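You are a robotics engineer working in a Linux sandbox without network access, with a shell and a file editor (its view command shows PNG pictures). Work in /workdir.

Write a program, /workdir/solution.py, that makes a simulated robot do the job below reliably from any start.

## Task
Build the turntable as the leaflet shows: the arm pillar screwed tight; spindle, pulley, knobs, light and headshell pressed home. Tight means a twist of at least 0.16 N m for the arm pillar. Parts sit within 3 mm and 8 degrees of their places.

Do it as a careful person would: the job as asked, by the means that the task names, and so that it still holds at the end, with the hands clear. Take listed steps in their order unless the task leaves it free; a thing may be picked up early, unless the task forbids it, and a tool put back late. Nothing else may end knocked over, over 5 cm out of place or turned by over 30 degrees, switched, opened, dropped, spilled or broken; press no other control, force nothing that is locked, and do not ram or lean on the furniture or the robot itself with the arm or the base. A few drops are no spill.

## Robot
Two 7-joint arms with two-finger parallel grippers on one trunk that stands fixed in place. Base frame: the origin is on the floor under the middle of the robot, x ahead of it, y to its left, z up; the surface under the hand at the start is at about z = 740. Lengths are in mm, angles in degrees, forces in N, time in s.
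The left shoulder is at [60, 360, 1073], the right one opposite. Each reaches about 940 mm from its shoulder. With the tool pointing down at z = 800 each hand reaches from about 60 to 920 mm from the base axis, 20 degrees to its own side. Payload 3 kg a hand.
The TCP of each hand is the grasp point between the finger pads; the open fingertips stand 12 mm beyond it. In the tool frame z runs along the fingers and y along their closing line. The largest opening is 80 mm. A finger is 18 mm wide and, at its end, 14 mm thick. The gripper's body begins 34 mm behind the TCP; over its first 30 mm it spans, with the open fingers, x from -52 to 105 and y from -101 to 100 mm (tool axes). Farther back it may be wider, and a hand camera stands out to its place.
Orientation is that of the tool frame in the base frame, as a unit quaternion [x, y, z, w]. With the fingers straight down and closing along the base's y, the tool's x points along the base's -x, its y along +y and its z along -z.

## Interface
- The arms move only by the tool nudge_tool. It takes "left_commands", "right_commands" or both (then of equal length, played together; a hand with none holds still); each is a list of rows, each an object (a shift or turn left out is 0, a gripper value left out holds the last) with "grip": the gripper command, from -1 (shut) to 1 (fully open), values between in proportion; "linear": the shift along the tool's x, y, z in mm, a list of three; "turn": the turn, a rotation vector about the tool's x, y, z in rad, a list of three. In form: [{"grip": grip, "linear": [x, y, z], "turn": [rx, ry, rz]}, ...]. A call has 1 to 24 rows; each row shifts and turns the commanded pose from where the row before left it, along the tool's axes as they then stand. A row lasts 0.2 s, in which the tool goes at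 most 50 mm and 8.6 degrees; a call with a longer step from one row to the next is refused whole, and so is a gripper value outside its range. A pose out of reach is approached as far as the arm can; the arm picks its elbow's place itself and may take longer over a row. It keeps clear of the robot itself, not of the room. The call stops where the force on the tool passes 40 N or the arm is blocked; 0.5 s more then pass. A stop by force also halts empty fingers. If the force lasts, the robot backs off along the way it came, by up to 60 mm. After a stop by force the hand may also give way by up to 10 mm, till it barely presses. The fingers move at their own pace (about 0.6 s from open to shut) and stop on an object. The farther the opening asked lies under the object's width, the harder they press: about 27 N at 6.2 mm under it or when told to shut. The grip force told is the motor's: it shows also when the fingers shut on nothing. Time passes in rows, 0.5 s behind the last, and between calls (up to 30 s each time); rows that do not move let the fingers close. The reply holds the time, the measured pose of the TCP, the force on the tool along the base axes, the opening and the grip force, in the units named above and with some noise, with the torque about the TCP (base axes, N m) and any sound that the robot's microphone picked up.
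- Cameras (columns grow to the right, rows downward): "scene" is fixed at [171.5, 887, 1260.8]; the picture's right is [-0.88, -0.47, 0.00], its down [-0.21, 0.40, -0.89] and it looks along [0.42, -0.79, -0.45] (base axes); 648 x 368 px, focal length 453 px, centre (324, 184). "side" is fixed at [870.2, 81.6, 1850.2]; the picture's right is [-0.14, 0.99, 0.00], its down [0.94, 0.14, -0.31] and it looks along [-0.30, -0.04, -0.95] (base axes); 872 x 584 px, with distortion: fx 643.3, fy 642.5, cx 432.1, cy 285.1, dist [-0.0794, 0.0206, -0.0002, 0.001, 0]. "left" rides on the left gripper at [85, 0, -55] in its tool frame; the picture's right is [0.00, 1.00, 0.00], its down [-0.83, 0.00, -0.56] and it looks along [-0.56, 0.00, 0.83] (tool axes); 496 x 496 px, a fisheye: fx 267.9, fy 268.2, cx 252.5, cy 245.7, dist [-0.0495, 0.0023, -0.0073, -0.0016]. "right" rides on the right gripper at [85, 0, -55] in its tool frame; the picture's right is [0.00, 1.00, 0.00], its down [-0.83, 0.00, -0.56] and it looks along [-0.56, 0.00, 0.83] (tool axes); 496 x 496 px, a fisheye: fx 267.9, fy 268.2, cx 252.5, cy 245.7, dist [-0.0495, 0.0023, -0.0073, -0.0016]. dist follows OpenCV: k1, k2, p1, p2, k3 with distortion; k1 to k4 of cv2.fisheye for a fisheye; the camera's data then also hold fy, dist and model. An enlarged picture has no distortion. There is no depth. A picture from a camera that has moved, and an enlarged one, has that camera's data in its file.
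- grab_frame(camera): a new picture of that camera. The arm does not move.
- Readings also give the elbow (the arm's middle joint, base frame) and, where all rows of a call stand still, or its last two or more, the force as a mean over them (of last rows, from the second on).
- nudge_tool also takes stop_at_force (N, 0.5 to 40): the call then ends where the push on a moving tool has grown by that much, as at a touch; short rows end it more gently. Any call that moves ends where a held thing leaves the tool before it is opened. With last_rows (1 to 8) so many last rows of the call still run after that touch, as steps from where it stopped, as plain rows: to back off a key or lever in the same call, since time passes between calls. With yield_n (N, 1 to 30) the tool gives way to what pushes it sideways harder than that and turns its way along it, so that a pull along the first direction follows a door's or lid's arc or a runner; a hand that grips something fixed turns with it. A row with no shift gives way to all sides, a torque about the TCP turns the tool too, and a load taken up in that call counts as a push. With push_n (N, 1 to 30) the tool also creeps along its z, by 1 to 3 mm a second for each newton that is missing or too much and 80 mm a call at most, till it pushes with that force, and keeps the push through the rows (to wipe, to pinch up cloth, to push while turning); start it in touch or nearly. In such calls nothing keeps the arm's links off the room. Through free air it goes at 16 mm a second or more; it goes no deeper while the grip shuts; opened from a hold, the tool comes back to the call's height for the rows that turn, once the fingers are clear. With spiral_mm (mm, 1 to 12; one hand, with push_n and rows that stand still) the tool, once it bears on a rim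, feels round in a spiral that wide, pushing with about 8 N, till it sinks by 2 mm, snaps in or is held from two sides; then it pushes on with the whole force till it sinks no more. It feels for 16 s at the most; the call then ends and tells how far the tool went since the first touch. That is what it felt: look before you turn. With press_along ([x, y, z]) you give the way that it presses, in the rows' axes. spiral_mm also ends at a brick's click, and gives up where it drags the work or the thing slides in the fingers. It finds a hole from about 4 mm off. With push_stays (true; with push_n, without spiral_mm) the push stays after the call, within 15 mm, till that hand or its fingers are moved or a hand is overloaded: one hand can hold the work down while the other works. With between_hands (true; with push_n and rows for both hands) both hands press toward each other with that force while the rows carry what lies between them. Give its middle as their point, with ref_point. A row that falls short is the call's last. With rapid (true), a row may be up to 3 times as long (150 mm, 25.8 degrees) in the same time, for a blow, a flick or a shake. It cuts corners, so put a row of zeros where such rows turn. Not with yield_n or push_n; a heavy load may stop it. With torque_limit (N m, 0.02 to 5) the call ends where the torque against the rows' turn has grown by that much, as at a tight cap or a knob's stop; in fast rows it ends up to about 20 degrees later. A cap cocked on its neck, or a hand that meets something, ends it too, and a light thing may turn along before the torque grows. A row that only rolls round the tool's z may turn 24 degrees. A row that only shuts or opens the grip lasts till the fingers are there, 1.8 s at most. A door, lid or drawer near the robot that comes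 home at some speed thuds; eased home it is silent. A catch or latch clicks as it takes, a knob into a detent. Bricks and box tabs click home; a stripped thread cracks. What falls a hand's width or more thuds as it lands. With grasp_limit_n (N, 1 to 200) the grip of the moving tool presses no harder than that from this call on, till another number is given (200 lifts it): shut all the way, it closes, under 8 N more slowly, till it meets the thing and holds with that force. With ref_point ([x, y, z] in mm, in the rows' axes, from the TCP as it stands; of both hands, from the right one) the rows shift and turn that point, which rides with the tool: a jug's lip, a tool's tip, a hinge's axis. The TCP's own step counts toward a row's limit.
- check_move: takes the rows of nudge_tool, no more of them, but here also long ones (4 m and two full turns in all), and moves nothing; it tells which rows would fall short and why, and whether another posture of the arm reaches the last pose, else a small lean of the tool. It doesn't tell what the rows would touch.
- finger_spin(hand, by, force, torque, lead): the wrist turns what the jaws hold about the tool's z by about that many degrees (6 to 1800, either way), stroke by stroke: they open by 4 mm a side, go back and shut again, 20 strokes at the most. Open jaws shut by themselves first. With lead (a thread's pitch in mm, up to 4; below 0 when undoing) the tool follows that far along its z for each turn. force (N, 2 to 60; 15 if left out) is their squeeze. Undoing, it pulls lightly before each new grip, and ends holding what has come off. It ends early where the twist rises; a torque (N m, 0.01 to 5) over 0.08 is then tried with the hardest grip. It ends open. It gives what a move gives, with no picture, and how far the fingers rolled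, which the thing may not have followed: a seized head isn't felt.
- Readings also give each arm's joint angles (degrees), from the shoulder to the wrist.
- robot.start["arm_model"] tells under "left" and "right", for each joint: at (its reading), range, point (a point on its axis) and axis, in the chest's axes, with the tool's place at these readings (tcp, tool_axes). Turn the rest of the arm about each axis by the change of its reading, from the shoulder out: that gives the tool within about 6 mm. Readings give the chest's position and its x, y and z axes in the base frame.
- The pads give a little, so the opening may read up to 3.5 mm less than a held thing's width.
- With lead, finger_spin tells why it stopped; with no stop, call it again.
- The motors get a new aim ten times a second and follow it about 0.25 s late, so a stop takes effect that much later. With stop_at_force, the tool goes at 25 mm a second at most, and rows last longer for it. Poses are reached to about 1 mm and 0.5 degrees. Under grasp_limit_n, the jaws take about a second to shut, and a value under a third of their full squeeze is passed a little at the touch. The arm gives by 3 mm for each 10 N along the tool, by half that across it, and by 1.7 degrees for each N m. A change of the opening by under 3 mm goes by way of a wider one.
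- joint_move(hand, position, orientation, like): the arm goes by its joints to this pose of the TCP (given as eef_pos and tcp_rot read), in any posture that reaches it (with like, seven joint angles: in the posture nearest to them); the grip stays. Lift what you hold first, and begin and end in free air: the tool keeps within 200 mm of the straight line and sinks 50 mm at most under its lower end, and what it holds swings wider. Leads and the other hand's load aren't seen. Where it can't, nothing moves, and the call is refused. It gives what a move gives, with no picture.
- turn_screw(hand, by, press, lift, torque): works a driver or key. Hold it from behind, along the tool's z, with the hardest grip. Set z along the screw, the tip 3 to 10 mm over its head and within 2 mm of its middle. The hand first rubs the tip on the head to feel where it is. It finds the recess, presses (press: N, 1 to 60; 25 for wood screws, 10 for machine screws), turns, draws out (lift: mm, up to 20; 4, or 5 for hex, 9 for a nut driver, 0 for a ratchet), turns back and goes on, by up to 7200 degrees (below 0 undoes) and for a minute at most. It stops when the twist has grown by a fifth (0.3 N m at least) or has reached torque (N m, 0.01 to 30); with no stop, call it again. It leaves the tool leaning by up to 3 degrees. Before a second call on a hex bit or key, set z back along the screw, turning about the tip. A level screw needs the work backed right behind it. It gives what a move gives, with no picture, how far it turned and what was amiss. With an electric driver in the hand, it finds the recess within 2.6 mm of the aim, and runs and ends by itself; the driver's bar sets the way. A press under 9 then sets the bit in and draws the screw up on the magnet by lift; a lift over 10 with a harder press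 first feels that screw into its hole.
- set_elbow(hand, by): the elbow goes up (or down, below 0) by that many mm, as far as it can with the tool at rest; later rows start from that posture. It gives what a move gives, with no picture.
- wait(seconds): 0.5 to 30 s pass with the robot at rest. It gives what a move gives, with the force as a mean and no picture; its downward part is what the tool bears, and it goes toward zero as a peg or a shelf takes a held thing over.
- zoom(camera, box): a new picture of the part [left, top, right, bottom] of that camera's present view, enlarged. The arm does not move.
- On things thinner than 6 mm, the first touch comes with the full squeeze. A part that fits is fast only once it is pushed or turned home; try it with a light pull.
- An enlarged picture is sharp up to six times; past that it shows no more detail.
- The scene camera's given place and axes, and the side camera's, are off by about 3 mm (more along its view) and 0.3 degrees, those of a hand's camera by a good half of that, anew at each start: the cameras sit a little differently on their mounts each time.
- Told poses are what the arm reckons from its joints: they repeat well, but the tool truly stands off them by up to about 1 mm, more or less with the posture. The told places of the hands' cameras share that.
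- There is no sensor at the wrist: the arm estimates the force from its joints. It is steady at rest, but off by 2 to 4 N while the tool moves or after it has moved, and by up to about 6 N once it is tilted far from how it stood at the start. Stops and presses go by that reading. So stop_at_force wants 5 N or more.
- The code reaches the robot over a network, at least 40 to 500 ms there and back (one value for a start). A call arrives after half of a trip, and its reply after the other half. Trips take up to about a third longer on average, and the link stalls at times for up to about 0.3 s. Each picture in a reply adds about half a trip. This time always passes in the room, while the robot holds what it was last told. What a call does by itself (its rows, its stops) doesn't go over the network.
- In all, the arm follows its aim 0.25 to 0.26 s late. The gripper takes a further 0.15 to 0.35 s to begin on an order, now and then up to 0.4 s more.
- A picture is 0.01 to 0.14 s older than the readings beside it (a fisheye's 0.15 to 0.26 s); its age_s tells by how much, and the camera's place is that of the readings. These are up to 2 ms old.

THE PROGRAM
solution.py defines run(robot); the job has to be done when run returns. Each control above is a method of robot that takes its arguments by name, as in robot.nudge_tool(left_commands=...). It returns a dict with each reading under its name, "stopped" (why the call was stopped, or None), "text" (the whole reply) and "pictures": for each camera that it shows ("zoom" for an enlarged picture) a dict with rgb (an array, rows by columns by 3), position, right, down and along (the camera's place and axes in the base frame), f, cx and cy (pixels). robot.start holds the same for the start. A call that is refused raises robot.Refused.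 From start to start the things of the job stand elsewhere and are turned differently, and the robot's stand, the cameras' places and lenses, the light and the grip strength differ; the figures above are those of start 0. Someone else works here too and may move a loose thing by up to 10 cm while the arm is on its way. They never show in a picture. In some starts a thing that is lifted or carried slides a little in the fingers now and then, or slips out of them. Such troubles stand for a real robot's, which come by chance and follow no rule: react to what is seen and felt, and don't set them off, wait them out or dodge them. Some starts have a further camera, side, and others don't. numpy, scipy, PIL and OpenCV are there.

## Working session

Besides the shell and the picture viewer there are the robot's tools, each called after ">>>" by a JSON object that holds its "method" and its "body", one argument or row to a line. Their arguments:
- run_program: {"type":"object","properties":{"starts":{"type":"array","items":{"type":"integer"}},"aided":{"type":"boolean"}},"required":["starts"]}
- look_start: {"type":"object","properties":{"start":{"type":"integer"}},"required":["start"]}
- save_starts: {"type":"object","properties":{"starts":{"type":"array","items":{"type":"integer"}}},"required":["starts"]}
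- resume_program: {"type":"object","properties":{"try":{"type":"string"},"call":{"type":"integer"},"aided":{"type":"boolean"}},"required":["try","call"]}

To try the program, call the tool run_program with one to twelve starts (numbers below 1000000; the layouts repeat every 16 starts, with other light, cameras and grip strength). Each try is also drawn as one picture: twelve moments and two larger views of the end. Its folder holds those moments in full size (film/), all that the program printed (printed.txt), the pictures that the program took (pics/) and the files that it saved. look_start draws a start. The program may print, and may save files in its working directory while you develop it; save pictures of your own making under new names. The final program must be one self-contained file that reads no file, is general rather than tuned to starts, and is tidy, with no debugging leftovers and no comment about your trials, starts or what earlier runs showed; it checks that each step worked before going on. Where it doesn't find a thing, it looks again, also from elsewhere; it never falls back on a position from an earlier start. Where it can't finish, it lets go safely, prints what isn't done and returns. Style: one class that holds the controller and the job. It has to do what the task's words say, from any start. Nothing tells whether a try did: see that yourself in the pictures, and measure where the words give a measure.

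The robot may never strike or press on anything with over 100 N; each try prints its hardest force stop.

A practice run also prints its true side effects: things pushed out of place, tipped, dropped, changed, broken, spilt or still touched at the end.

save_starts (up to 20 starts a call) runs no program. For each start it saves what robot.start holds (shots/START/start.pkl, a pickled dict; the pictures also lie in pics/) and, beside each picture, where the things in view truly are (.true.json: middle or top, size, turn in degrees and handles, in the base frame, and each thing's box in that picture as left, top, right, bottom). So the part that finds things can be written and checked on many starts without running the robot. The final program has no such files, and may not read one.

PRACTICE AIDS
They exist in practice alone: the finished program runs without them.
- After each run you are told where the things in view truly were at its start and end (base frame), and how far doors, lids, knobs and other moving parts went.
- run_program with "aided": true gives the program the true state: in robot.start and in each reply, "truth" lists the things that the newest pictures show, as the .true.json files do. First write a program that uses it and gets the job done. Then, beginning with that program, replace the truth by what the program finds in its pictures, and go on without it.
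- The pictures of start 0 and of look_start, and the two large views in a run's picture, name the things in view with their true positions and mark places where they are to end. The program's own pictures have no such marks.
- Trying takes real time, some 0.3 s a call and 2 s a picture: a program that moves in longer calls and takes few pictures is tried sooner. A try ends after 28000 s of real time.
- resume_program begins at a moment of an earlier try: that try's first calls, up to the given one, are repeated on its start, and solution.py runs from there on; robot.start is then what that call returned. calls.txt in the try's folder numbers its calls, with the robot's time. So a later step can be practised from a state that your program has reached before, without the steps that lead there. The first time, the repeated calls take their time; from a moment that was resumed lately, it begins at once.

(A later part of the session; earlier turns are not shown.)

```bash
cd /workdir; cat dev/p3_models.py
```

```text
# ---------------------------------------------------------------- the kit (mm)

def peg(radius, height, at):
    return lathe([(radius, 0), (radius, height - 1), (radius - 1, height)], (*at, 0))


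PLINTH_HEIGHT, HOLDER_HEIGHT = 44.1, 20.0
PLINTH = [box((-140, 140), (-105, 105), (-PLINTH_HEIGHT, 0), 10),
          ring(5.28, (-40, 8, 0)), ring(3.28, (20, -89, 0)), box((94.7, 105.3), (-19.3, -14.7), (0, 0)),
          peg(2, 12, (-83.2, 33.2)), peg(3, 14.7, (-69, 58.3)), peg(3, 12.7, (-120, -79)),
          peg(3, 12.7, (62, -81)), peg(4, 11.8, (100, 58)),
          *(ring(2.6, (x, y, 1.2)) for x, y in ((-128, 93), (128, 93), (128, -93), (-85, -96)))]
HOLDER = [box((-55, 55), (-100, 100), (-HOLDER_HEIGHT, 0), 4), ring(3.7, (-30, -70, 0)), ring(5.75, (-30, 70, 0))]
LEAFLET_SLOPE = pose((0, 0, 5), turn("x", 60))
LEAFLET = moved([box((-212, 212), (0, 301), (0, 0))], LEAFLET_SLOPE)
LEAFLET_BOARD = moved([box((-212, 212), (0, 301), (-5, -1))], LEAFLET_SLOPE)
KNOB = [lathe([(9.37, 0), (9.37, 12.9), (9.37, 16.5), (7.87, 18)])]


def part(shape, seat, entry, grasp, width, fit="loose", way=(0, 0, -1), turns=None, spins=(90,), rises=(0, 3), span=0):
    """One part of the kit.

    seat: its place on the plinth. entry, way: how far and in which direction it slides to get there.
    grasp, width: where the pads hold it and how far apart. fit: loose, press or screw.
    turns: the turns about its upright axis that look alike; None for a round part.
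    spins, rises: from which sides and how much higher it can be held. span: its width above the grasp, if greater.
    """
    cloud, way = skin(shape, 3.0), np.array(way, float)
    lead = cloud[cloud @ way > (cloud @ way).max() - 0.1]
    return Data(shape=shape, seat=pose(seat), entry=entry, way=way, grasp=np.array(grasp, float), width=width,
                fit=fit, turns=turns, spins=spins, rises=rises, opening=max(width, span) + 10, cloud=cloud,
                mouth=seat + (lead.min(0) + lead.max(0)) / 2 - entry * way, spacing=len(cloud) ** 0.5 / 25)


PARTS = {
    "motor pulley": part([lathe([(8, 0), (8, 11.6), (8, 13.8), (7, 14.8)])],
                         (-83.2, 33.2, 0), 12, (0, 0, 13.5), 16, "press"),
    "idler wheel": part([lathe([(8, 0), (8, 2), (19.45, 2), (19.45, 10.8), (8, 10.8), (8, 14.8)]),
                         ring(3.25, (0, 0, 14.8))], (-69, 58.3, 0), 14.7, (0, 0, 13.5), 39),
    "spindle": part([lathe([(4, 0), (5, 1), (5, 16), (11, 16), (11, 28), (4, 28), (4, 70.5), (2.5, 72)])],
                    (-40, 8, -16), 16, (0, 0, 43), 8, "press", rises=(0, 8, 16)),
    "stylus light": part([lathe([(2.2, 0), (3, 0.8), (3, 11), (7, 11), (7, 41.3), (7, 47.4), (7, 49.8), (5.8, 51)])],
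                         (20, -89, -11), 11, (0, 0, 34), 14, "press", rises=(0, 10)),
    "pitch knob": part(KNOB, (62, -81, 0), 12.7, (0, 0, 14.5), 18.7, "press"),
    "volume knob": part(KNOB, (-120, -79, 0), 12.7, (0, 0, 14.5), 18.7, "press"),
    "arm pillar": part([lathe([(14.85, 0), (14.85, 15.5), (9, 15.5), (9, 33.7), (4, 33.7), (4, 50.5), (2.5, 52)])],
                       (100, 58, 0), 11.8, (0, 0, 20), 29.7, "screw"),
    "arm rest": part([box((-5, 5), (-2, 2), (0, 12)), box((-9, 9), (-7, 7), (12, 26), 1.2),
                      box((-3.9, 3.9), (-3.9, 3.9), (26, 52.2)), box((-8.4, 8.4), (-4.8, 4.8), (52.2, 56.2)),
                      box((-8.4, -4.5), (-4.8, 4.8), (56.2, 65.3)), box((4.5, 8.4), (-4.8, 4.8), (56.2, 65.3))],
                     (100, -17, -12), 12, (0, 0, 41), 8, turns=(0, 180), spins=(90, 0), span=17),
    "platter": part([lathe([(82.5, 0), (82.5, 22.4), (79.9, 22.4), (79.9, 24.2), (18.5, 24.2), (18.5, 40)]),
                     ring(71.3, (0, 0, 24.2)), ring(45.6, (0, 0, 24.2)), ring(4.3, (0, 0, 40))],
                    (-40, 8, 3), 53, (0, 0, 37.5), 37),
    "record weight": part([lathe([(22.5, 0), (22.5, 6), (15.7, 6), (15.7, 15.6), (15.7, 20.2), (13.9, 22)])],
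                          (-40, 8, 43), 13, (0, 0, 19.5), 31.4),
    "tonearm": part([lathe([(12, 0), (12, 18.7), (12, 23), (9, 26)]),
                     lathe([(6.4, -105), (6.4, -94.2), (6.4, -91), (4, -91), (4, 43), (3, 44)], (0, 0, 14), "y")],
                    (100, 58, 34), 18, (0, 0, 15), 24, turns=(0,), spins=(90, -90)),
    "headshell": part([box((-7.6, 7.6), (-20, 8.8), (0, 5.9), 1), box((-8.1, 8.1), (-19.1, 8), (5.9, 15.1)),
                       box((-8.9, 8.9), (-23.3, 9.8), (15.1, 18.8), 1),
                       lathe([(6, 7), (6, 14.5), (3, 14.5), (3, 22.8), (2.2, 23.6)], (0, 0, 14.9), "y"),
                       ring(2.1, (-5.6, -5.8, 19)), ring(2.1, (5.6, -5.8, 19))],
                      (100, -61.5, 33.1), 9, (0, -5, 15.5), 18, "press", (0, 1, 0), (0,), (90, -90)),
    "counterweight": part([box((-11, 11), (-8.8, 8.8), (0, 22), 3, "y"),
                           ring(4.3, (0, -8.8, 11), "y"), ring(4.3, (0, 8.8, 11), "y")],
                          (100, 86, 37), 25, (0, 0, 14), 22, "loose", (0, -1, 0), (0, 180)),
}
SHAPES = {"plinth": PLINTH, "holder": HOLDER, "leaflet": LEAFLET, **{n: p.shape for n, p in PARTS.items()}}
CLOUDS = {"plinth": skin(PLINTH, 6), "holder": skin(HOLDER, 6), "leaflet": skin(LEAFLET, 8),
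          **{n: p.cloud for n, p in PARTS.items()}}
LEAFLET_STAND = np.vstack([CLOUDS["leaflet"], [(x, y, z) for x in (-212, 212) for y in range(0, 200, 8)
                                               for z in range(0, min(5 + 7 * y // 4, 266), 8)]])
IN_HOLDER = {"arm rest": pose((-30, 0, -12)), "tonearm": pose((30, 39.5, 0)),
             "spindle": pose((-30, 70, -16)), "stylus light": pose((-30, -70, -11))}

# Typical log brightness, redness and blueness.
GOLD, STEEL, BLACK = (4.2, 0.29, -0.79), (4.55, 0.11, -0.2), (3.7, 0.06, -0.08)
COLOURS = {"plinth": (4.4, -0.47, -0.03), "holder": (4.55, 0.2, -0.33), "leaflet": (4.65, 0.04, -0.09),
           "motor pulley": GOLD, "idler wheel": (4.25, 0.62, -0.2), "spindle": STEEL, "stylus light": STEEL,
           "pitch knob": (4.2, 0.9, -0.2), "volume knob": (5.0, 0.07, -0.1), "arm pillar": BLACK, "arm rest": BLACK,
           "platter": (4.18, 0.06, -0.06), "record weight": GOLD, "tonearm": STEEL, "headshell": (4.55, 0.53, -0.56),
           "counterweight": (4.4, 0.05, -0.08)}
COLOUR_SPREAD = (0.5, 0.2, 0.3)


def bounds(name, where):
    """The middle of a thing at a pose and the radius of a ball round it."""
    low, high = CLOUDS[name].min(0), CLOUDS[name].max(0)
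    return apply(where, (low + high) / 2), norm(high - low) / 2


# ---------------------------------------------------------------- the hands (mm, tool frame)

TABLE, OVERHEAD = 740.0, 1035.0
STIFFNESS = 2.5
SIDES, OTHER = {"left": 1, "right": -1}, {"left": "right", "right": "left"}
SURVEY = {"left": np.array([(380, 400), (380, 130), (630, 130), (880, 130), (880, 400), (880, 700), (630, 400)]),
          "right": np.array([(380, -360), (380, -130), (630, -130), (880, -130), (880, -360), (630, -360)])}
CAMERA_AT = np.array([85.0, 0.0, -55.0])
CAMERA_ALONG = unit(np.array([-85.0, 0.0, 125.0]))
CAMERA_AXES = np.array([(0, 1, 0), np.cross(CAMERA_ALONG, (0, 1, 0)), CAMERA_ALONG])
PALM = box((-24, 32), (-101, 101), (-110, -34))
HOUSING = [PALM, box((-53, -24), (-16, 16), (-110, -44)), box((32, 106), (-17, 17), (-110, -49)),
           box((-62, 62), (-62, 62), (-290, -110))]
HOUSING_CORNERS = skin(HOUSING, 999)


def fingers(opening):
    """The blocks that make up both fingers at an opening."""
    return [box(xs, sorted(side * (opening / 2 + np.array(ys))), zs) for side in (-1, 1) for xs, ys, zs in (
        ((-9, 9), (0, 14.5), (-6, 12)), ((-10, 10), (8, 21), (-17, -6)), ((-11, 11), (0, 27), (-34, -26)),
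        ((-11, 11), (14, 27), (-26, -17)))]


def pad_edges(opening):
    """The sharp edges of both pads as the hand's own camera sees them."""
    lines = []
    for side in (-1, 1):
        inner, joint, outer = side * (opening / 2 + np.array([0.5, 8.24, 9.34]))
        across = sorted((inner, outer))
        lines += [box((8.72, 8.72), (outer, outer), (-6, 7.5)), box((-8.72, 8.72), (joint, joint), (-6, -6)),
                  box((-8.72, -8.72), across, (-6, -6)), box((8.72, 8.72), across, (8.89, 8.89))]
    return lines


def hand_clearance(tool, opening, cloud):
    """The least distances from a cloud of points to the housing and to the fingers of a hand."""
    local = apply(inv(tool), cloud)
    local = local[(np.abs(local[:, :2]) < 130).all(1) & (local[:, 2] < 30)]
    by_fingers = (np.abs(local[:, :2]) < (30, 90)).all(1) & (local[:, 2] < 10.5)
    return clearance(HOUSING, local), clearance(fingers(opening), local[by_fingers])


def grasps(name, steepest):
    """The ways to hold a part, the plainest first.

    hold is the hand's pose in the part's frame. A squat round part may also be taken with the hand to one side
    of it (take) and opened wider, so that the closing fingers draw it away from what stands beside it.
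    """
    part, found = PARTS[name], []
    room = 0 if part.turns or name in IN_HOLDER else min(18, 40 - part.opening / 2)
    for tilt, spin, rise, short in itertools.product(range(-steepest, steepest + 1, 5), part.spins, part.rises, (0, 5)):
        dip = (12 - short) * math.cos(math.radians(tilt)) + 9 * math.sin(math.radians(abs(tilt))) - 12
        hold = hand_pose(part.grasp + UP * (rise + max(dip, 0)), spin, tilt) @ pose((0, 0, -short))
        if (abs(tilt) >= 30 or not short) and clearance(HOUSING, apply(inv(hold), part.cloud)) > 1.5:
            found += [Data(hold=hold, take=hold @ pose((0, aside, 0)), opening=part.opening + 2 * abs(aside),
                           cost=(tilt / 10) ** 2 + abs(tilt) / 5 + rise / 3 + short + 0.7 * abs(aside))
                      for aside in {0, room, -room}]
    return sorted(found, key=lambda grasp: grasp.cost)
```

```bash
cd /workdir; cat dev/p5_find.py dev/p6_plan.py
```

```text
    # ------------------------------------------------------------ finding things

    def scan(self, hand, point):
        """Two pictures of the table round a point, from above the leaflets."""
        for tilt in (-25, -15, 0, 10, 20):
            tool = hand_pose((0, 0, OVERHEAD + self.load(hand)[:, 2].max(initial=0)), 0, tilt)
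            eye, along = apply(tool, CAMERA_AT), tool[:3, :3] @ CAMERA_ALONG
            tool[:2, 3] = point - (eye + along * (TABLE - eye[2]) / along[2])[:2]
            if self.stretch(hand, tool) < 690:
                break
        self.travel(hand, tool)
        return [self.look_past(hand, apply(tool, CAMERA_AT + 350 * CAMERA_ALONG + (0, aside, 0)), 165)
                for aside in (-115, 115)]

    def survey(self):
        """Look over the whole table, each time from other standpoints, and find all that is not in a hand."""
        shift = np.array([(0, 0), (55, -45), (-50, 50)][self.surveys % 3])
        self.surveys += 1
        views = []
        for hand, points in SURVEY.items():
            self.park(OTHER[hand])
            for point in points:
                views += self.scan(hand, point + shift)
        self.identify(views)

    def identify(self, views):
        """Find the large things in the pictures of a survey, and then the parts between them."""
        coarse = map_area(views, (200, -640), (1130, 1100), 2.5)
        self.place, self.leaflets = {}, []
        rests = [(upright(0, 0, TABLE), range(-140, -40, 2))]
        for score, where in self.sightings(coarse, "leaflet", LEAFLET, rests, 30):
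            beside = [apply(inv(other), where[:3, 3]) for other in self.leaflets]
            if score > 0.6 and not any(abs(x) < 400 and -60 < y < 200 for x, y, _ in beside):
                self.leaflets.append(where)
        for name, shape, top in (("plinth", self.assembly(), PLINTH_HEIGHT), ("holder", HOLDER, HOLDER_HEIGHT)):
            guesses = candidates(coarse, SHAPES[name][:1], upright(0, 0, TABLE + top), range(0, 180, 2),
                                 self.open_cells(coarse), 3)
            score, where = max((self.judge(views, name, shape, spun(guess, angle))
                                for guess in guesses for angle in (0, 180)), key=itemgetter(0), default=(0, None))
            if score > 0.3:
                self.place[name] = where
        if "plinth" not in self.place:
            raise Missing("the plinth is not to be seen")
        self.set_plinth(self.place["plinth"])
        fine, found = map_area(views, (200, -640), (1130, 760), 1.25), []
        for name, part in PARTS.items():
            if name not in self.fitted and not (self.held and self.held.name == name):
                if name in IN_HOLDER and "holder" in self.place:
                    found.append((*self.judge(views, name, part.shape, self.place["holder"] @ IN_HOLDER[name]), name))
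                yaws = range(0, 360 // len(part.turns), 12) if part.turns else (0,)
                found += [(*sighting, name) for sighting in
                          self.sightings(fine, name, part.shape, [(upright(0, 0, TABLE), yaws)], 10)]
        for score, where, name in sorted(found, key=itemgetter(0), reverse=True):
            if score > 0.25 and name not in self.place and not self.taken(name, where):
                self.place[name] = where
        self.table_points += [where[:2, 3] for where in self.place.values()]

    def open_cells(self, area):
        """Which cells of a map no known thing covers."""
        covered = np.zeros(area.size, np.uint8)
        for cloud in ([apply(where, LEAFLET_STAND) for where in self.leaflets]
                      + [apply(where, CLOUDS[name]) for name, where in self.place.items()]):
            cells = np.round((cloud[:, 1::-1] - area.corner[::-1]) / area.step).astype(np.int32)
            cv2.fillConvexPoly(covered, cv2.convexHull(cells), 1)
        return covered == 0

    def sightings(self, area, name, shape, rests, count):
        """Scored poses at which a thing may lie, the likeliest first."""
        free = self.open_cells(area)
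        guesses = [guess for resting, yaws in rests for guess in candidates(area, shape, resting, yaws, free, count)]
        return sorted((self.judge(area.views, name, shape, guess) for guess in guesses), key=itemgetter(0), reverse=True)

    def judge(self, views, name, shape, guess):
        """Fit a thing near a guess; returns how well its outline and colour agree with the pictures, and its pose."""
        middle, radius = bounds(name, guess)
        if radius < 70:
            views, spacing, window = best_views(views, middle, radius, 3), 1.5, 1.5
        else:
            marks = apply(guess, CLOUDS[name][::20])
            views, spacing, window = [v for v in views if in_picture(v, project(v, marks)).mean() > 0.15], 5, 3
        if not views:
            return 0.0, guess
        screens = [solid for where in self.leaflets for solid in moved(LEAFLET_BOARD, where)]
        screens += self.solids(name) if name in PARTS else []
        turning = 0.01 if name in PARTS and not PARTS[name].turns else 5
        where, share = refine(views, shape, guess, (4, 4, 0.3, 0.1, 0.1, turning), window=window, spacing=spacing,
                              screens=screens)
        off = (colour_of(views, where, CLOUDS[name], screens) - COLOURS[name]) / COLOUR_SPREAD
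        return share * math.exp(-0.5 * off @ off), where

    def taken(self, name, where):
        """Whether a part at a pose would lie within another one."""
        cloud = apply(where, CLOUDS[name])
        return any(inside(solid, cloud, 1.0).any() for solid in self.solids("plinth", "holder")) or any(
            norm(bounds(other, at)[0] - bounds(name, where)[0]) < 14 for other, at in self.place.items())

    # ------------------------------------------------------------ measuring

    def measure_part(self, name, views, reach):
        """Fit a loose part near where it is believed to be."""
        part, where, screens = PARTS[name], self.place[name], self.solids(name)
        guesses = [spun(where, angle) for angle in ((0, -3, 3, -6, 6) if part.turns else (0,))]
        start = search(views, part.shape, guesses, reach, max(0.5, reach / 12), screens=screens)
        where, share = self.fit(name, views, part.shape, start, (3, 3, 0.15, 0.2, 0.2, 3 if part.turns else 0.01),
                                screens=screens, spacing=part.spacing)
        if share < 0.25:
            raise Missing(f"the {name} is not where it was")
        self.place[name] = where

    def measure_held(self, spread):
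        """Fit the held part in the hand."""
        name, part = self.held.name, PARTS[self.held.name]
        view = self.look_at(self.held.hand, name, self.in_hand(), 6)
        where = view.tool @ self.held.pose
        start = search([view], part.shape, [where], 2, 0.5)
        seen, share = self.fit("held " + name, [view], part.shape, start, spread, prior=where,
                               axes=view.tool[:3, :3], spacing=part.spacing)
        self.held.pose = inv(view.tool) @ seen

    def measure_plinth(self, hand, point):
        """Fit the plinth with all that is on it, most closely round one point."""
        where, shape = self.place["plinth"], self.assembly()
        where = upright(*where[:2, 3], TABLE + PLINTH_HEIGHT, yaw_of(where))
        wide = self.look_past(hand, apply(self.tool(hand), CAMERA_AT + 140 * CAMERA_ALONG), 105)
        near = self.look_past(hand, point, 28)
        screens = self.solids("plinth", *self.fitted)
        start = search([wide], shape, [spun(where, a) for a in (0, -1, 1)], 5, 0.6, spacing=4, screens=screens)
        start, share = self.fit("plinth wide", [wide], shape, start, (3, 3, 0.05, 0.03, 0.03, 0.5), screens=screens,
                                prior=where, spacing=2.0, window=1.5)
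        if share < 0.4:
            raise Missing("the plinth is not where it was")
        seen, _ = self.fit("plinth near", [near], shape, start, (0.6, 0.6, 0.05, 0.01, 0.01, 0.01), screens=screens,
                           spacing=0.6, window=0.8)
        self.set_plinth(seen)

    def measure_seated(self, hand, name, seat):
        """How far a part stands out from its seat, or None where it is not seen there."""
        part, screens = PARTS[name], self.solids(name)
        view, way = self.look_at(hand, name, seat, 10), seat[:3, :3] @ part.way
        if part.way[1]:
            way = self.place["plinth"][:3, :3] @ part.way
        guesses = [shifted(seat, -out * way) for out in np.arange(-3, min(part.entry, 16) + 1, 1.0)]
        start = search([view], part.shape, guesses, 1, 1, screens=screens)
        spread = np.r_[np.where(part.way, 3, 0.5), 0.5, 0.5, 1 if part.turns else 0.01]
        seen, share = self.fit("seated " + name, [view], part.shape, start, spread, axes=self.place["plinth"][:3, :3],
                               screens=screens, spacing=part.spacing)
        return (seat[:3, 3] - seen[:3, 3]) @ way if share > 0.25 else None

    # ------------------------------------------------------------ planning

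    def pose_cost(self, hand, tool, opening, cloud):
        """How awkward a pose is; infinite where it is out of reach or the hand would touch something."""
        stretch, wrist = self.stretch(hand, tool), self.wrist_turn(hand, tool)
        if not 235 < stretch < 716 or abs(wrist) > 158 or apply(tool, HOUSING_CORNERS)[:, 2].min() < TABLE + 5:
            return math.inf
        housing, tips = hand_clearance(tool, opening, cloud)
        if housing < 3.5 or tips < 1.0:
            return math.inf
        failures = sum(distance < 120 and angle < 20 for distance, angle in (gap(tool, a) for a in self.awkward))
        return ((wrist / 110) ** 4 + 0.3 * ((wrist - 30) / 90) ** 2 + (max(stretch - 670, 280 - stretch, 0) / 20) ** 2
                + (14 / min(housing, 25)) ** 2 + (4 / min(tips, 15)) ** 2 + 5 * failures)

    def best_turn(self, hand, name, where, tool, opening, cloud):
        """The cheapest of the look-alike poses of a part, for a pose of the hand in its frame, with its cost."""
        poses = where @ (np.array([upright(0, 0, 0, a) for a in PARTS[name].turns]) if PARTS[name].turns else ALL_ROUND)
        cloud = cloud[norm(cloud - where[:3, 3], axis=1) < 380]
        return min(((self.pose_cost(hand, p @ tool, opening, cloud), p) for p in poses), key=itemgetter(0))

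    def plan(self, name, start, goal, steepest=60):
        """The handiest way to bring a part from one pose to another with one grasp; it costs infinity if none does."""
        cloud, best = np.vstack([self.cloud(name), self.leaflet_cloud()]), Data(cost=math.inf)
        for grasp, hand in itertools.product(grasps(name, steepest), SIDES):
            if grasp.cost < best.cost:
                take_cost, source = self.best_turn(hand, name, start, grasp.take, grasp.opening, cloud)
                if grasp.cost + take_cost < best.cost:
                    put_cost, target = self.best_turn(hand, name, goal, grasp.hold, PARTS[name].opening, cloud)
                    if grasp.cost + take_cost + put_cost < best.cost:
                        best = Data(hand=hand, grasp=grasp, source=source, target=target,
                                    cost=grasp.cost + take_cost + put_cost)
        return best

    def resting_places(self, name):
        """Free places at which a part can be put down to be taken anew, the roomiest first."""
        if name in IN_HOLDER:
            return [self.place["holder"] @ IN_HOLDER[name]] if "holder" in self.place else []
        table = cv2.convexHull(np.array(self.table_points, np.float32))
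        others = KDTree(np.vstack([self.cloud(name), self.leaflet_cloud()])[:, :2])
        spots = [spot for spot in itertools.product(range(380, 800, 30), range(-360, 500, 30))
                 if cv2.pointPolygonTest(table, spot, False) >= 0]
        room = others.query(spots)[0] - bounds(name, np.eye(4))[1]
        order = np.argsort(norm(np.array(spots) - (560, 0), axis=1) / 10 - np.minimum(room, 70))
        turns = range(0, 360 // len(PARTS[name].turns), 45) if PARTS[name].turns else (0,)
        return [upright(*spots[index], TABLE, yaw) for index in order[:40:4] if room[index] > 25 for yaw in turns]

    def next_leg(self, name):
        """The plan that takes a part to its seat, or else to a place from which one does; and which of the two."""
        seat, steepest = self.place["plinth"] @ PARTS[name].seat, 0 if PARTS[name].fit == "screw" else 60
        best, final = self.plan(name, self.place[name], seat, steepest), True
        if best.cost > 20:
            least = best.cost - 8
            onward = [(self.plan(name, spot, seat, 0).cost, spot) for spot in self.resting_places(name)]
            for cost, spot in sorted(onward, key=itemgetter(0))[:6]:
                leg = self.plan(name, self.place[name], spot) if cost < least else best
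                if leg.cost + cost < least:
                    best, least, final = leg, leg.cost + cost, False
        if best.cost == math.inf:
            raise Missing(f"there is no way to take the {name} to its seat")
        return best, final

    def safe_height(self, hand, poses):
        """The height of the TCP at which a hand and its load pass over all but the leaflets along some poses."""
        cloud, height = self.cloud(), TABLE
        aside = KDTree([p[:2, 3] for p in poses]).query(cloud[:, :2])[0]
        for points in (np.vstack([self.load(hand), (0, 55, 15), (0, -55, 15)]), HOUSING_CORNERS):
            width = min(norm(points, axis=1).max(), 125) + 20
            drop = max(-(points @ p[2, :3]).min() for p in poses)
            height = max(height, cloud[aside < width, 2].max(initial=TABLE) + drop + 18)
        return height

    def way_over(self, hand, goal):
        """A route that rises, crosses over everything, round the leaflets if need be, and comes down to a pose."""
        start, leaflets, load = self.tool(hand), self.leaflet_cloud(), self.load(hand)[::7]
        tree = KDTree(leaflets)
        for front in (math.inf, 720, 640, 560):
            corners = [start, *(shifted(p, (front - p[0, 3], 0, 0)) for p in (start, goal) if p[0, 3] > front), goal]
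            height = max(self.safe_height(hand, self.path(hand, corners[1:], 20)), start[2, 3], goal[2, 3])
            route = [shifted(p, UP * (height - p[2, 3])) for p in corners]
            room = [min(*hand_clearance(p, self.opening(hand), leaflets), tree.query(apply(p, load))[0].min(initial=99))
                    for p in self.path(hand, route, 20)]
            if min(room) >= min(room[0], room[-1], 15) - 1:
                return route + [goal]
        height = max(OVERHEAD + load[:, 2].max(initial=0), start[2, 3], goal[2, 3])
        return [shifted(p, UP * (height - p[2, 3])) for p in (start, goal)] + [goal]

    def travel(self, hand, goal):
        self.move(hand, *self.way_over(hand, goal), pace=20 if self.holds(hand) else 45)

    def park(self, hand):
        goal = hand_pose((380, 540 * SIDES[hand], OVERHEAD), 0)
        if gap(self.tool(hand), goal)[0] > 20:
            self.travel(hand, goal)

    def viewpoint(self, hand, above, point):
        """A pose near `above` from which the held part and the fingers hide least of what lies round a point."""
        marks = apply(self.place["plinth"], skin(self.assembly()[1:], 2.5))
        marks = np.vstack([marks[norm(marks - point, axis=1) < 9], point])
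        blinds = fingers(self.opening(hand)) + moved(SHAPES[self.held.name], self.held.pose)
        heading, options = turn("z", hand_angles(above)[0]), []
        cloud = np.vstack([self.cloud(), self.leaflet_cloud()])
        for offset in itertools.product((0, 30, 60, 120), (0, -28, 28), (0, 30)):
            tool = shifted(above, heading @ offset)
            if not any(offset) or (self.pose_cost(hand, tool, 0, cloud) < math.inf
                                   and KDTree(cloud).query(apply(tool, self.load(hand)[::7]))[0].min() > 10):
                lost = hidden(marks, apply(tool, CAMERA_AT), moved(blinds, tool)).mean()
                options.append((lost + norm(offset) / 300, tool))
        return min(options, key=itemgetter(0))[1]
```

```bash
cd /workdir; cat dev/p7_job.py dev/dbg.py
```

```text
    # ------------------------------------------------------------ handling parts

    def pick(self, name, plan):
        """Measure a part from close by, grasp it and check the hold."""
        part, hand = PARTS[name], plan.hand
        self.park(OTHER[hand])
        self.place[name] = plan.source
        self.grip(hand, plan.grasp.opening)
        top, views = part.cloud[:, 2].max() - part.grasp[2] + 12, []
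        for rise, reach in ((top + 45, 7), (top + 8, 2)):
            above = shifted(self.place[name] @ plan.grasp.take, UP * rise)
            if views:
                self.move(hand, above)
            else:
                self.travel(hand, above)
            views.append(self.look_at(hand, name, self.place[name], reach + 3))
            self.measure_part(name, views, reach)
        goal = self.place[name] @ plan.grasp.take
        self.settle(hand, shifted(goal, UP * rise))
        try:
            self.move(hand, goal, pace=6, stop_at_force=7)
        except Setback:
            raise Missing(f"the hand met something on its way down to the {name}") from None
        self.settle(hand, goal)
        self.measure_part(name, [self.look_at(hand, name, self.place[name], 6)], 2)
        self.grip(hand, 0)
        if not self.fills(hand, name):
            self.grip(hand, plan.grasp.opening)
            raise Missing(f"the {name} is not in the hand")
        held = inv(self.tool(hand)) @ goal @ inv(plan.grasp.hold)
        held[1, 3] = 0
        self.held = Data(name=name, hand=hand, pose=held, source=self.place.pop(name))
        self.measure_held((1.0, 0.3, 0.1, 0.3, 0.5, 1.5 if part.turns else 0.01))

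    def tool_for(self, where, offset=(0, 0, 0)):
        """The pose of the hand that brings the held part to a pose, shifted by an offset."""
        return shifted(where, offset) @ inv(self.held.pose)

    def line_up(self, seat):
        """Bring the held part before its seat, given in the plinth's frame."""
        part, hand = PARTS[self.held.name], self.held.hand

        def before_seat(rise):
            return self.tool_for(self.place["plinth"] @ shifted(seat, -(part.entry + 5) * part.way), UP * rise)

        mouth = apply(self.place["plinth"], part.mouth)
        self.travel(hand, self.viewpoint(hand, before_seat(35), mouth))
        self.measure_plinth(hand, mouth)
        self.measure_held((0.2, 0.2, 1.0, 0.3, 1.5, 0.5 if part.turns else 0.01))
        self.travel(hand, before_seat(35))
        self.move(hand, before_seat(0), pace=6, stop_at_force=7)
        self.settle(hand, before_seat(0))

    def advance(self, hand, home, way, limit, beyond, entry=0.0):
        """Feel toward a pose in short steps until the push reaches a limit; returns how far off it is then."""
        self.slide(hand, 0 * way)
        at_rest = self.force(hand)
        for _ in range(60):
            left, push = (home[:3, 3] - self.tool(hand)[:3, 3]) @ way, (at_rest - self.force(hand)) @ way
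            if push > (min(limit, 5) if self.latched else limit) or left < 0.5 - beyond:
                break
            free = push < 3 and 7 < left < entry - 3
            if self.slide(hand, way * min(4.0 if free else 1.5, left + beyond)):
                break
        if push > 2:
            self.slide(hand, -way * (push - 1) / STIFFNESS)
        return left

    def insert(self, seat):
        """Slide the held part home, feeling round for the opening where it bears on the rim."""
        name, hand, part = self.held.name, self.held.hand, PARTS[self.held.name]
        home, way = self.tool_for(self.place["plinth"] @ seat), self.place["plinth"][:3, :3] @ part.way
        limit = 15 if part.fit == "press" and not part.way[1] else 7
        beyond = 0 if name == "counterweight" else 5
        self.latched = False
        left = self.advance(hand, home, way, limit, beyond, part.entry)
        if left > (7.5 if part.fit == "screw" else 3) and not self.latched:
            self.nudge(hand, [{}, {}], push_n=8, spiral_mm=3.5, press_along=(way @ self.tool(hand)[:3, :3]).tolist())
            left = self.advance(hand, home, way, limit, beyond, part.entry)
        if left > part.entry - 4 and not self.latched:
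            self.slide(hand, -way * (part.entry + 5 - left))
            raise Setback(f"the {name} does not go in")

    def screw_tight(self, hand):
        """Turn the pillar down its stud until the twist is well over what is asked."""
        self.held = None
        for _ in range(5):
            stopped = self.call("finger_spin", hand=hand, by=1800, force=20, torque=0.26, lead=1.25)["stopped"]
            twist = re.search(r"([\d.]+) N m", stopped or "")
            if twist and float(twist.group(1)) >= 0.2:
                return
        raise Setback("the arm pillar does not get tight")

    def release(self, name, hand, where):
        """Let a part go where it is and lift the hand clear."""
        self.held = None
        self.place[name] = where
        self.grip(hand, PARTS[name].opening)
        self.move(hand, shifted(self.tool(hand), UP * 45), pace=10)

    def put_down(self, where):
        """Stand the held part on the table or in the holder."""
        name, hand = self.held.name, self.held.hand
        depth = 20 if name in IN_HOLDER else 0
        self.travel(hand, self.tool_for(where, UP * (depth + 25)))
        self.move(hand, self.tool_for(where, UP * (depth + 6)), pace=6, stop_at_force=7)
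        self.advance(hand, self.tool_for(where), -UP, 4, 6, depth)
        self.release(name, hand, where)

    def press_on(self, name, hand):
        """Press a part home from above with the shut fingertips."""
        top = self.place[name] @ pose((0, 0, PARTS[name].cloud[:, 2].max()))
        home = hand_pose(top[:3, 3] + UP * 9, hand_angles(self.tool(hand))[0])
        self.travel(hand, shifted(home, UP * (PARTS[name].entry + 8)))
        self.grip(hand, 0)
        self.advance(hand, home, -UP, 25, 6, PARTS[name].entry + 8)
        self.move(hand, shifted(self.tool(hand), UP * 45), pace=10)
        self.grip(hand, PARTS[name].opening)

    def fit_held(self):
        """Fit the held part to the plinth and check that it sits."""
        name, hand, seat, part = self.held.name, self.held.hand, self.held.seat, PARTS[self.held.name]
        self.line_up(seat)
        self.insert(seat)
        if part.fit == "screw":
            self.screw_tight(hand)
        self.release(name, hand, self.place["plinth"] @ seat)
        out = self.measure_seated(hand, name, self.place[name])
        if out is not None and not part.way[1] and (out > 2.5 or part.fit == "press" and not self.latched):
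            self.press_on(name, hand)
            out = self.measure_seated(hand, name, self.place[name])
        if out is None:
            raise Missing(f"the {name} is not to be seen in its seat")
        if abs(out) > 2.5:
            raise Setback(f"the {name} stands {out:.0f} mm out")
        self.fitted.append(name)

    # ------------------------------------------------------------ the job

    def install(self, name):
        """Do the next thing that brings a part nearer to its seat."""
        if self.held:
            self.fit_held()
            return
        if name not in self.place:
            raise Missing(f"the {name} is not to be seen")
        plan, final = self.next_leg(name)
        self.pick(name, plan)
        self.held.seat = inv(self.place["plinth"]) @ plan.target
        if not final:
            self.put_down(plan.target)

    def build(self):
        """Fit the parts in the leaflet's order; after a setback look again and try anew."""
        for hand in SIDES:
            self.calibrate(hand)
        lost = True
        for name in PARTS:
            setbacks = 0
            for _ in range(14):
                try:
                    if lost:
                        self.survey()
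                        lost = False
                    self.install(name)
                except Setback as setback:
                    print(f"Setback: {setback}.")
                    setbacks, lost = setbacks + 1, lost or isinstance(setback, Missing)
                if name in self.fitted or setbacks > 5:
                    break
            if name not in self.fitted:
                return

    def finish(self):
        """Put down what is still held, take the hands clear and tell what is not done."""
        try:
            if self.held:
                self.put_down(self.held.source)
            for hand in SIDES:
                self.park(hand)
        except Setback as setback:
            print(f"Setback: {setback}.")
        undone = [name for name in PARTS if name not in self.fitted]
        print("Not fitted: " + ", ".join(undone) + "." if undone else "The turntable is built.")

    def run(self):
        try:
            self.build()
        finally:
            self.finish()


import pickle as _pickle, time as _time
TRUE = {"turntable plinth": "plinth", "turntable parts holder": "holder"}
def true_pose(t):
    n = TRUE.get(t["name"], t["name"])
    if n not in SHAPES: return None, None
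    x, y, _ = t["centre"]; z = t["foot_top_z"][0]
    yaw = t["yaw"] if n not in PARTS or PARTS[n].turns else 0
    if n == "plinth": z += 44
    if n == "holder": z += 20
    w = upright(x, y, z, yaw)
    if n == "tonearm": w = w @ pose((0, 30.5, 0))
    if n == "leaflet": w = w @ pose((0, -98, 0))
    return n, w
def r1(a, k=1): return np.round(np.asarray(a, float), k).tolist()

class Debug(TurntableBuilder):
    def __init__(s, robot):
        super().__init__(robot); s.n = 0; s.truth = {}; s.raw = {}; s.k = 0; s.take(robot.start); s.logf = open("log.txt", "w"); s.t0 = _time.time(); s.states = {}
    def log(s, *a): print(f"#{s.n}", *a, file=s.logf, flush=True)
    def take(s, r):
        for t in r.get("truth") or []:
            n, w = true_pose(t)
            if n: s.truth[n] = w; s.raw[n] = t
    def call(s, control, **a):
        r = super().call(control, **a); s.n += 1; s.take(r)
        if r.get("stopped") or r.get("heard") or control == "finger_spin": s.log(f"  {control} stopped={str(r.get('stopped'))[:170]} heard={r.get('heard')}", r.get("fingers rolled", ""), [s.opening(h) for h in SIDES])
        if "spiral_mm" in a: s.log("  SPIRAL", [v for k, v in r.items() if "first touch" in k])
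        return r
    def fit(s, label, views, shape, start, spread, **o):
        w, share = super().fit(label, views, shape, start, spread, **o)
        ref = o.get("prior", start); A = o.get("axes", np.eye(3))
        rot = Rotation.from_matrix(w[:3, :3] @ ref[:3, :3].T).as_rotvec(degrees=True) @ A
        s.k += 1; n = label.replace("held ", "").replace("seated ", "").replace(" wide", "").replace(" near", "")
        s.log(f"  f{s.k} {label}: {share:.2f} at {r1(w[:3,3])} d {r1((w[:3,3]-ref[:3,3])@A)} rot {r1(rot)}", f"err {r1(w[:3,3]-s.truth[n][:3,3])} tilt {s.raw[n]['tilt']}" if n in s.truth else "")
        v = views[-1]; im = (255 * (v.rgb / 255.) ** .7).astype(np.uint8)
        p, _ = outline(v, shape, w, o.get("spacing", 1.0) * 1.5, o.get("screens", ()))
        for u in project(v, apply(w, p)): cv2.circle(im, (int(u[0] * 8), int(u[1] * 8)), 8, (0, 255, 0), -1, cv2.LINE_AA, 3)
        cv2.putText(im, f"{s.k} {label} {share:.2f}", (4, 20), 0, .7, (255, 255, 0), 2)
        cv2.imwrite(f"f{s.k:03d}.jpg", im[..., ::-1], [cv2.IMWRITE_JPEG_QUALITY, 85])
        return w, share
    def identify(s, views):
        _pickle.dump(([{k: v for k, v in vars(v).items() if k not in ('screens', 'tensor')} for v in views], s.truth, s.fitted), open(f"survey{s.surveys}.pkl", "wb"))
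        t = _time.time(); super().identify(views)
        s.log(f"SURVEY {_time.time()-t:.0f}s", [r1(w[:2, 3], 0) for w in s.leaflets], "missing", [n for n in SHAPES if n not in s.place and n != "leaflet"], "off", [(n, r1(w[:3, 3] - s.truth[n][:3, 3])) for n, w in s.place.items() if n in s.truth and gap(w, s.truth[n])[0] > 4])
    def install(s, name):
        s.states[s.n] = _pickle.dumps({k: getattr(s, k) for k in KEEP}); _pickle.dump(s.states, open("states.pkl", "wb"))
        s.log(f"INSTALL {name} held={bool(s.held)} sim {s.state['time']:.0f} real {_time.time()-s.t0:.0f}")
        try: super().install(name)
        except Setback as e: s.log("SETBACK", e); raise
    def next_leg(s, name):
        p, final = super().next_leg(name)
        s.log(f"  plan {p.hand} cost {p.cost:.1f} final {final}", r1(hand_angles(p.source @ p.grasp.take), 0), r1(hand_angles(p.target @ p.grasp.hold), 0), r1(p.grasp.take[:3, 3]), r1(p.source[:3, 3], 0), r1(p.target[:3, 3], 0)); return p, final
    def move(s, hand, *route, **o):
        try: super().move(hand, *route, **o)
        finally:
            t = s.tool(hand); d, a = gap(t, route[-1])
            print(hand, r1(t[:3, 3], 0), r1(hand_angles(t), 0), round(s.wrist_turn(hand, t)), round(s.stretch(hand, t)), r1(s.state[hand + "_joint angles"], 0), f"{d:.1f} {a:.1f}", file=open("moves.txt", "a"))
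    def advance(s, hand, home, way, limit, beyond, entry=0.0):
        line, slide = [], s.slide
        def traced(*a, **k):
            r = slide(*a, **k); f = s.force(hand); line.append(((home[:3, 3] - s.tool(hand)[:3, 3]) @ way, f @ way)); return r
        s.slide = traced
        try: return super().advance(hand, home, way, limit, beyond, entry)
        finally:
            del s.slide; s.log("  advance", " ".join(f"{a:.1f}:{line[0][1]-b:.0f}" for a, b in line), "grip", s.opening(hand), s.state[hand + "_gripper_force"])
KEEP = ("camera_error", "place", "leaflets", "table_points", "surveys", "awkward", "fitted", "held", "latched", "posture", "shoulder")

def revive(robot):
    robot.start.setdefault('pictures', {})
    for h in SIDES: robot.start['pictures'][h] = robot.grab_frame(camera=h)['pictures'][h]
    robot.start.setdefault('arm_model', {h: {'point': [0, [60, 360 * SIDES[h], 0]]} for h in SIDES})
    robot.start.update({k: v for k, v in robot.wait(seconds=0.5).items() if k != 'pictures'})

def run(robot):
    Debug(robot).run()
```

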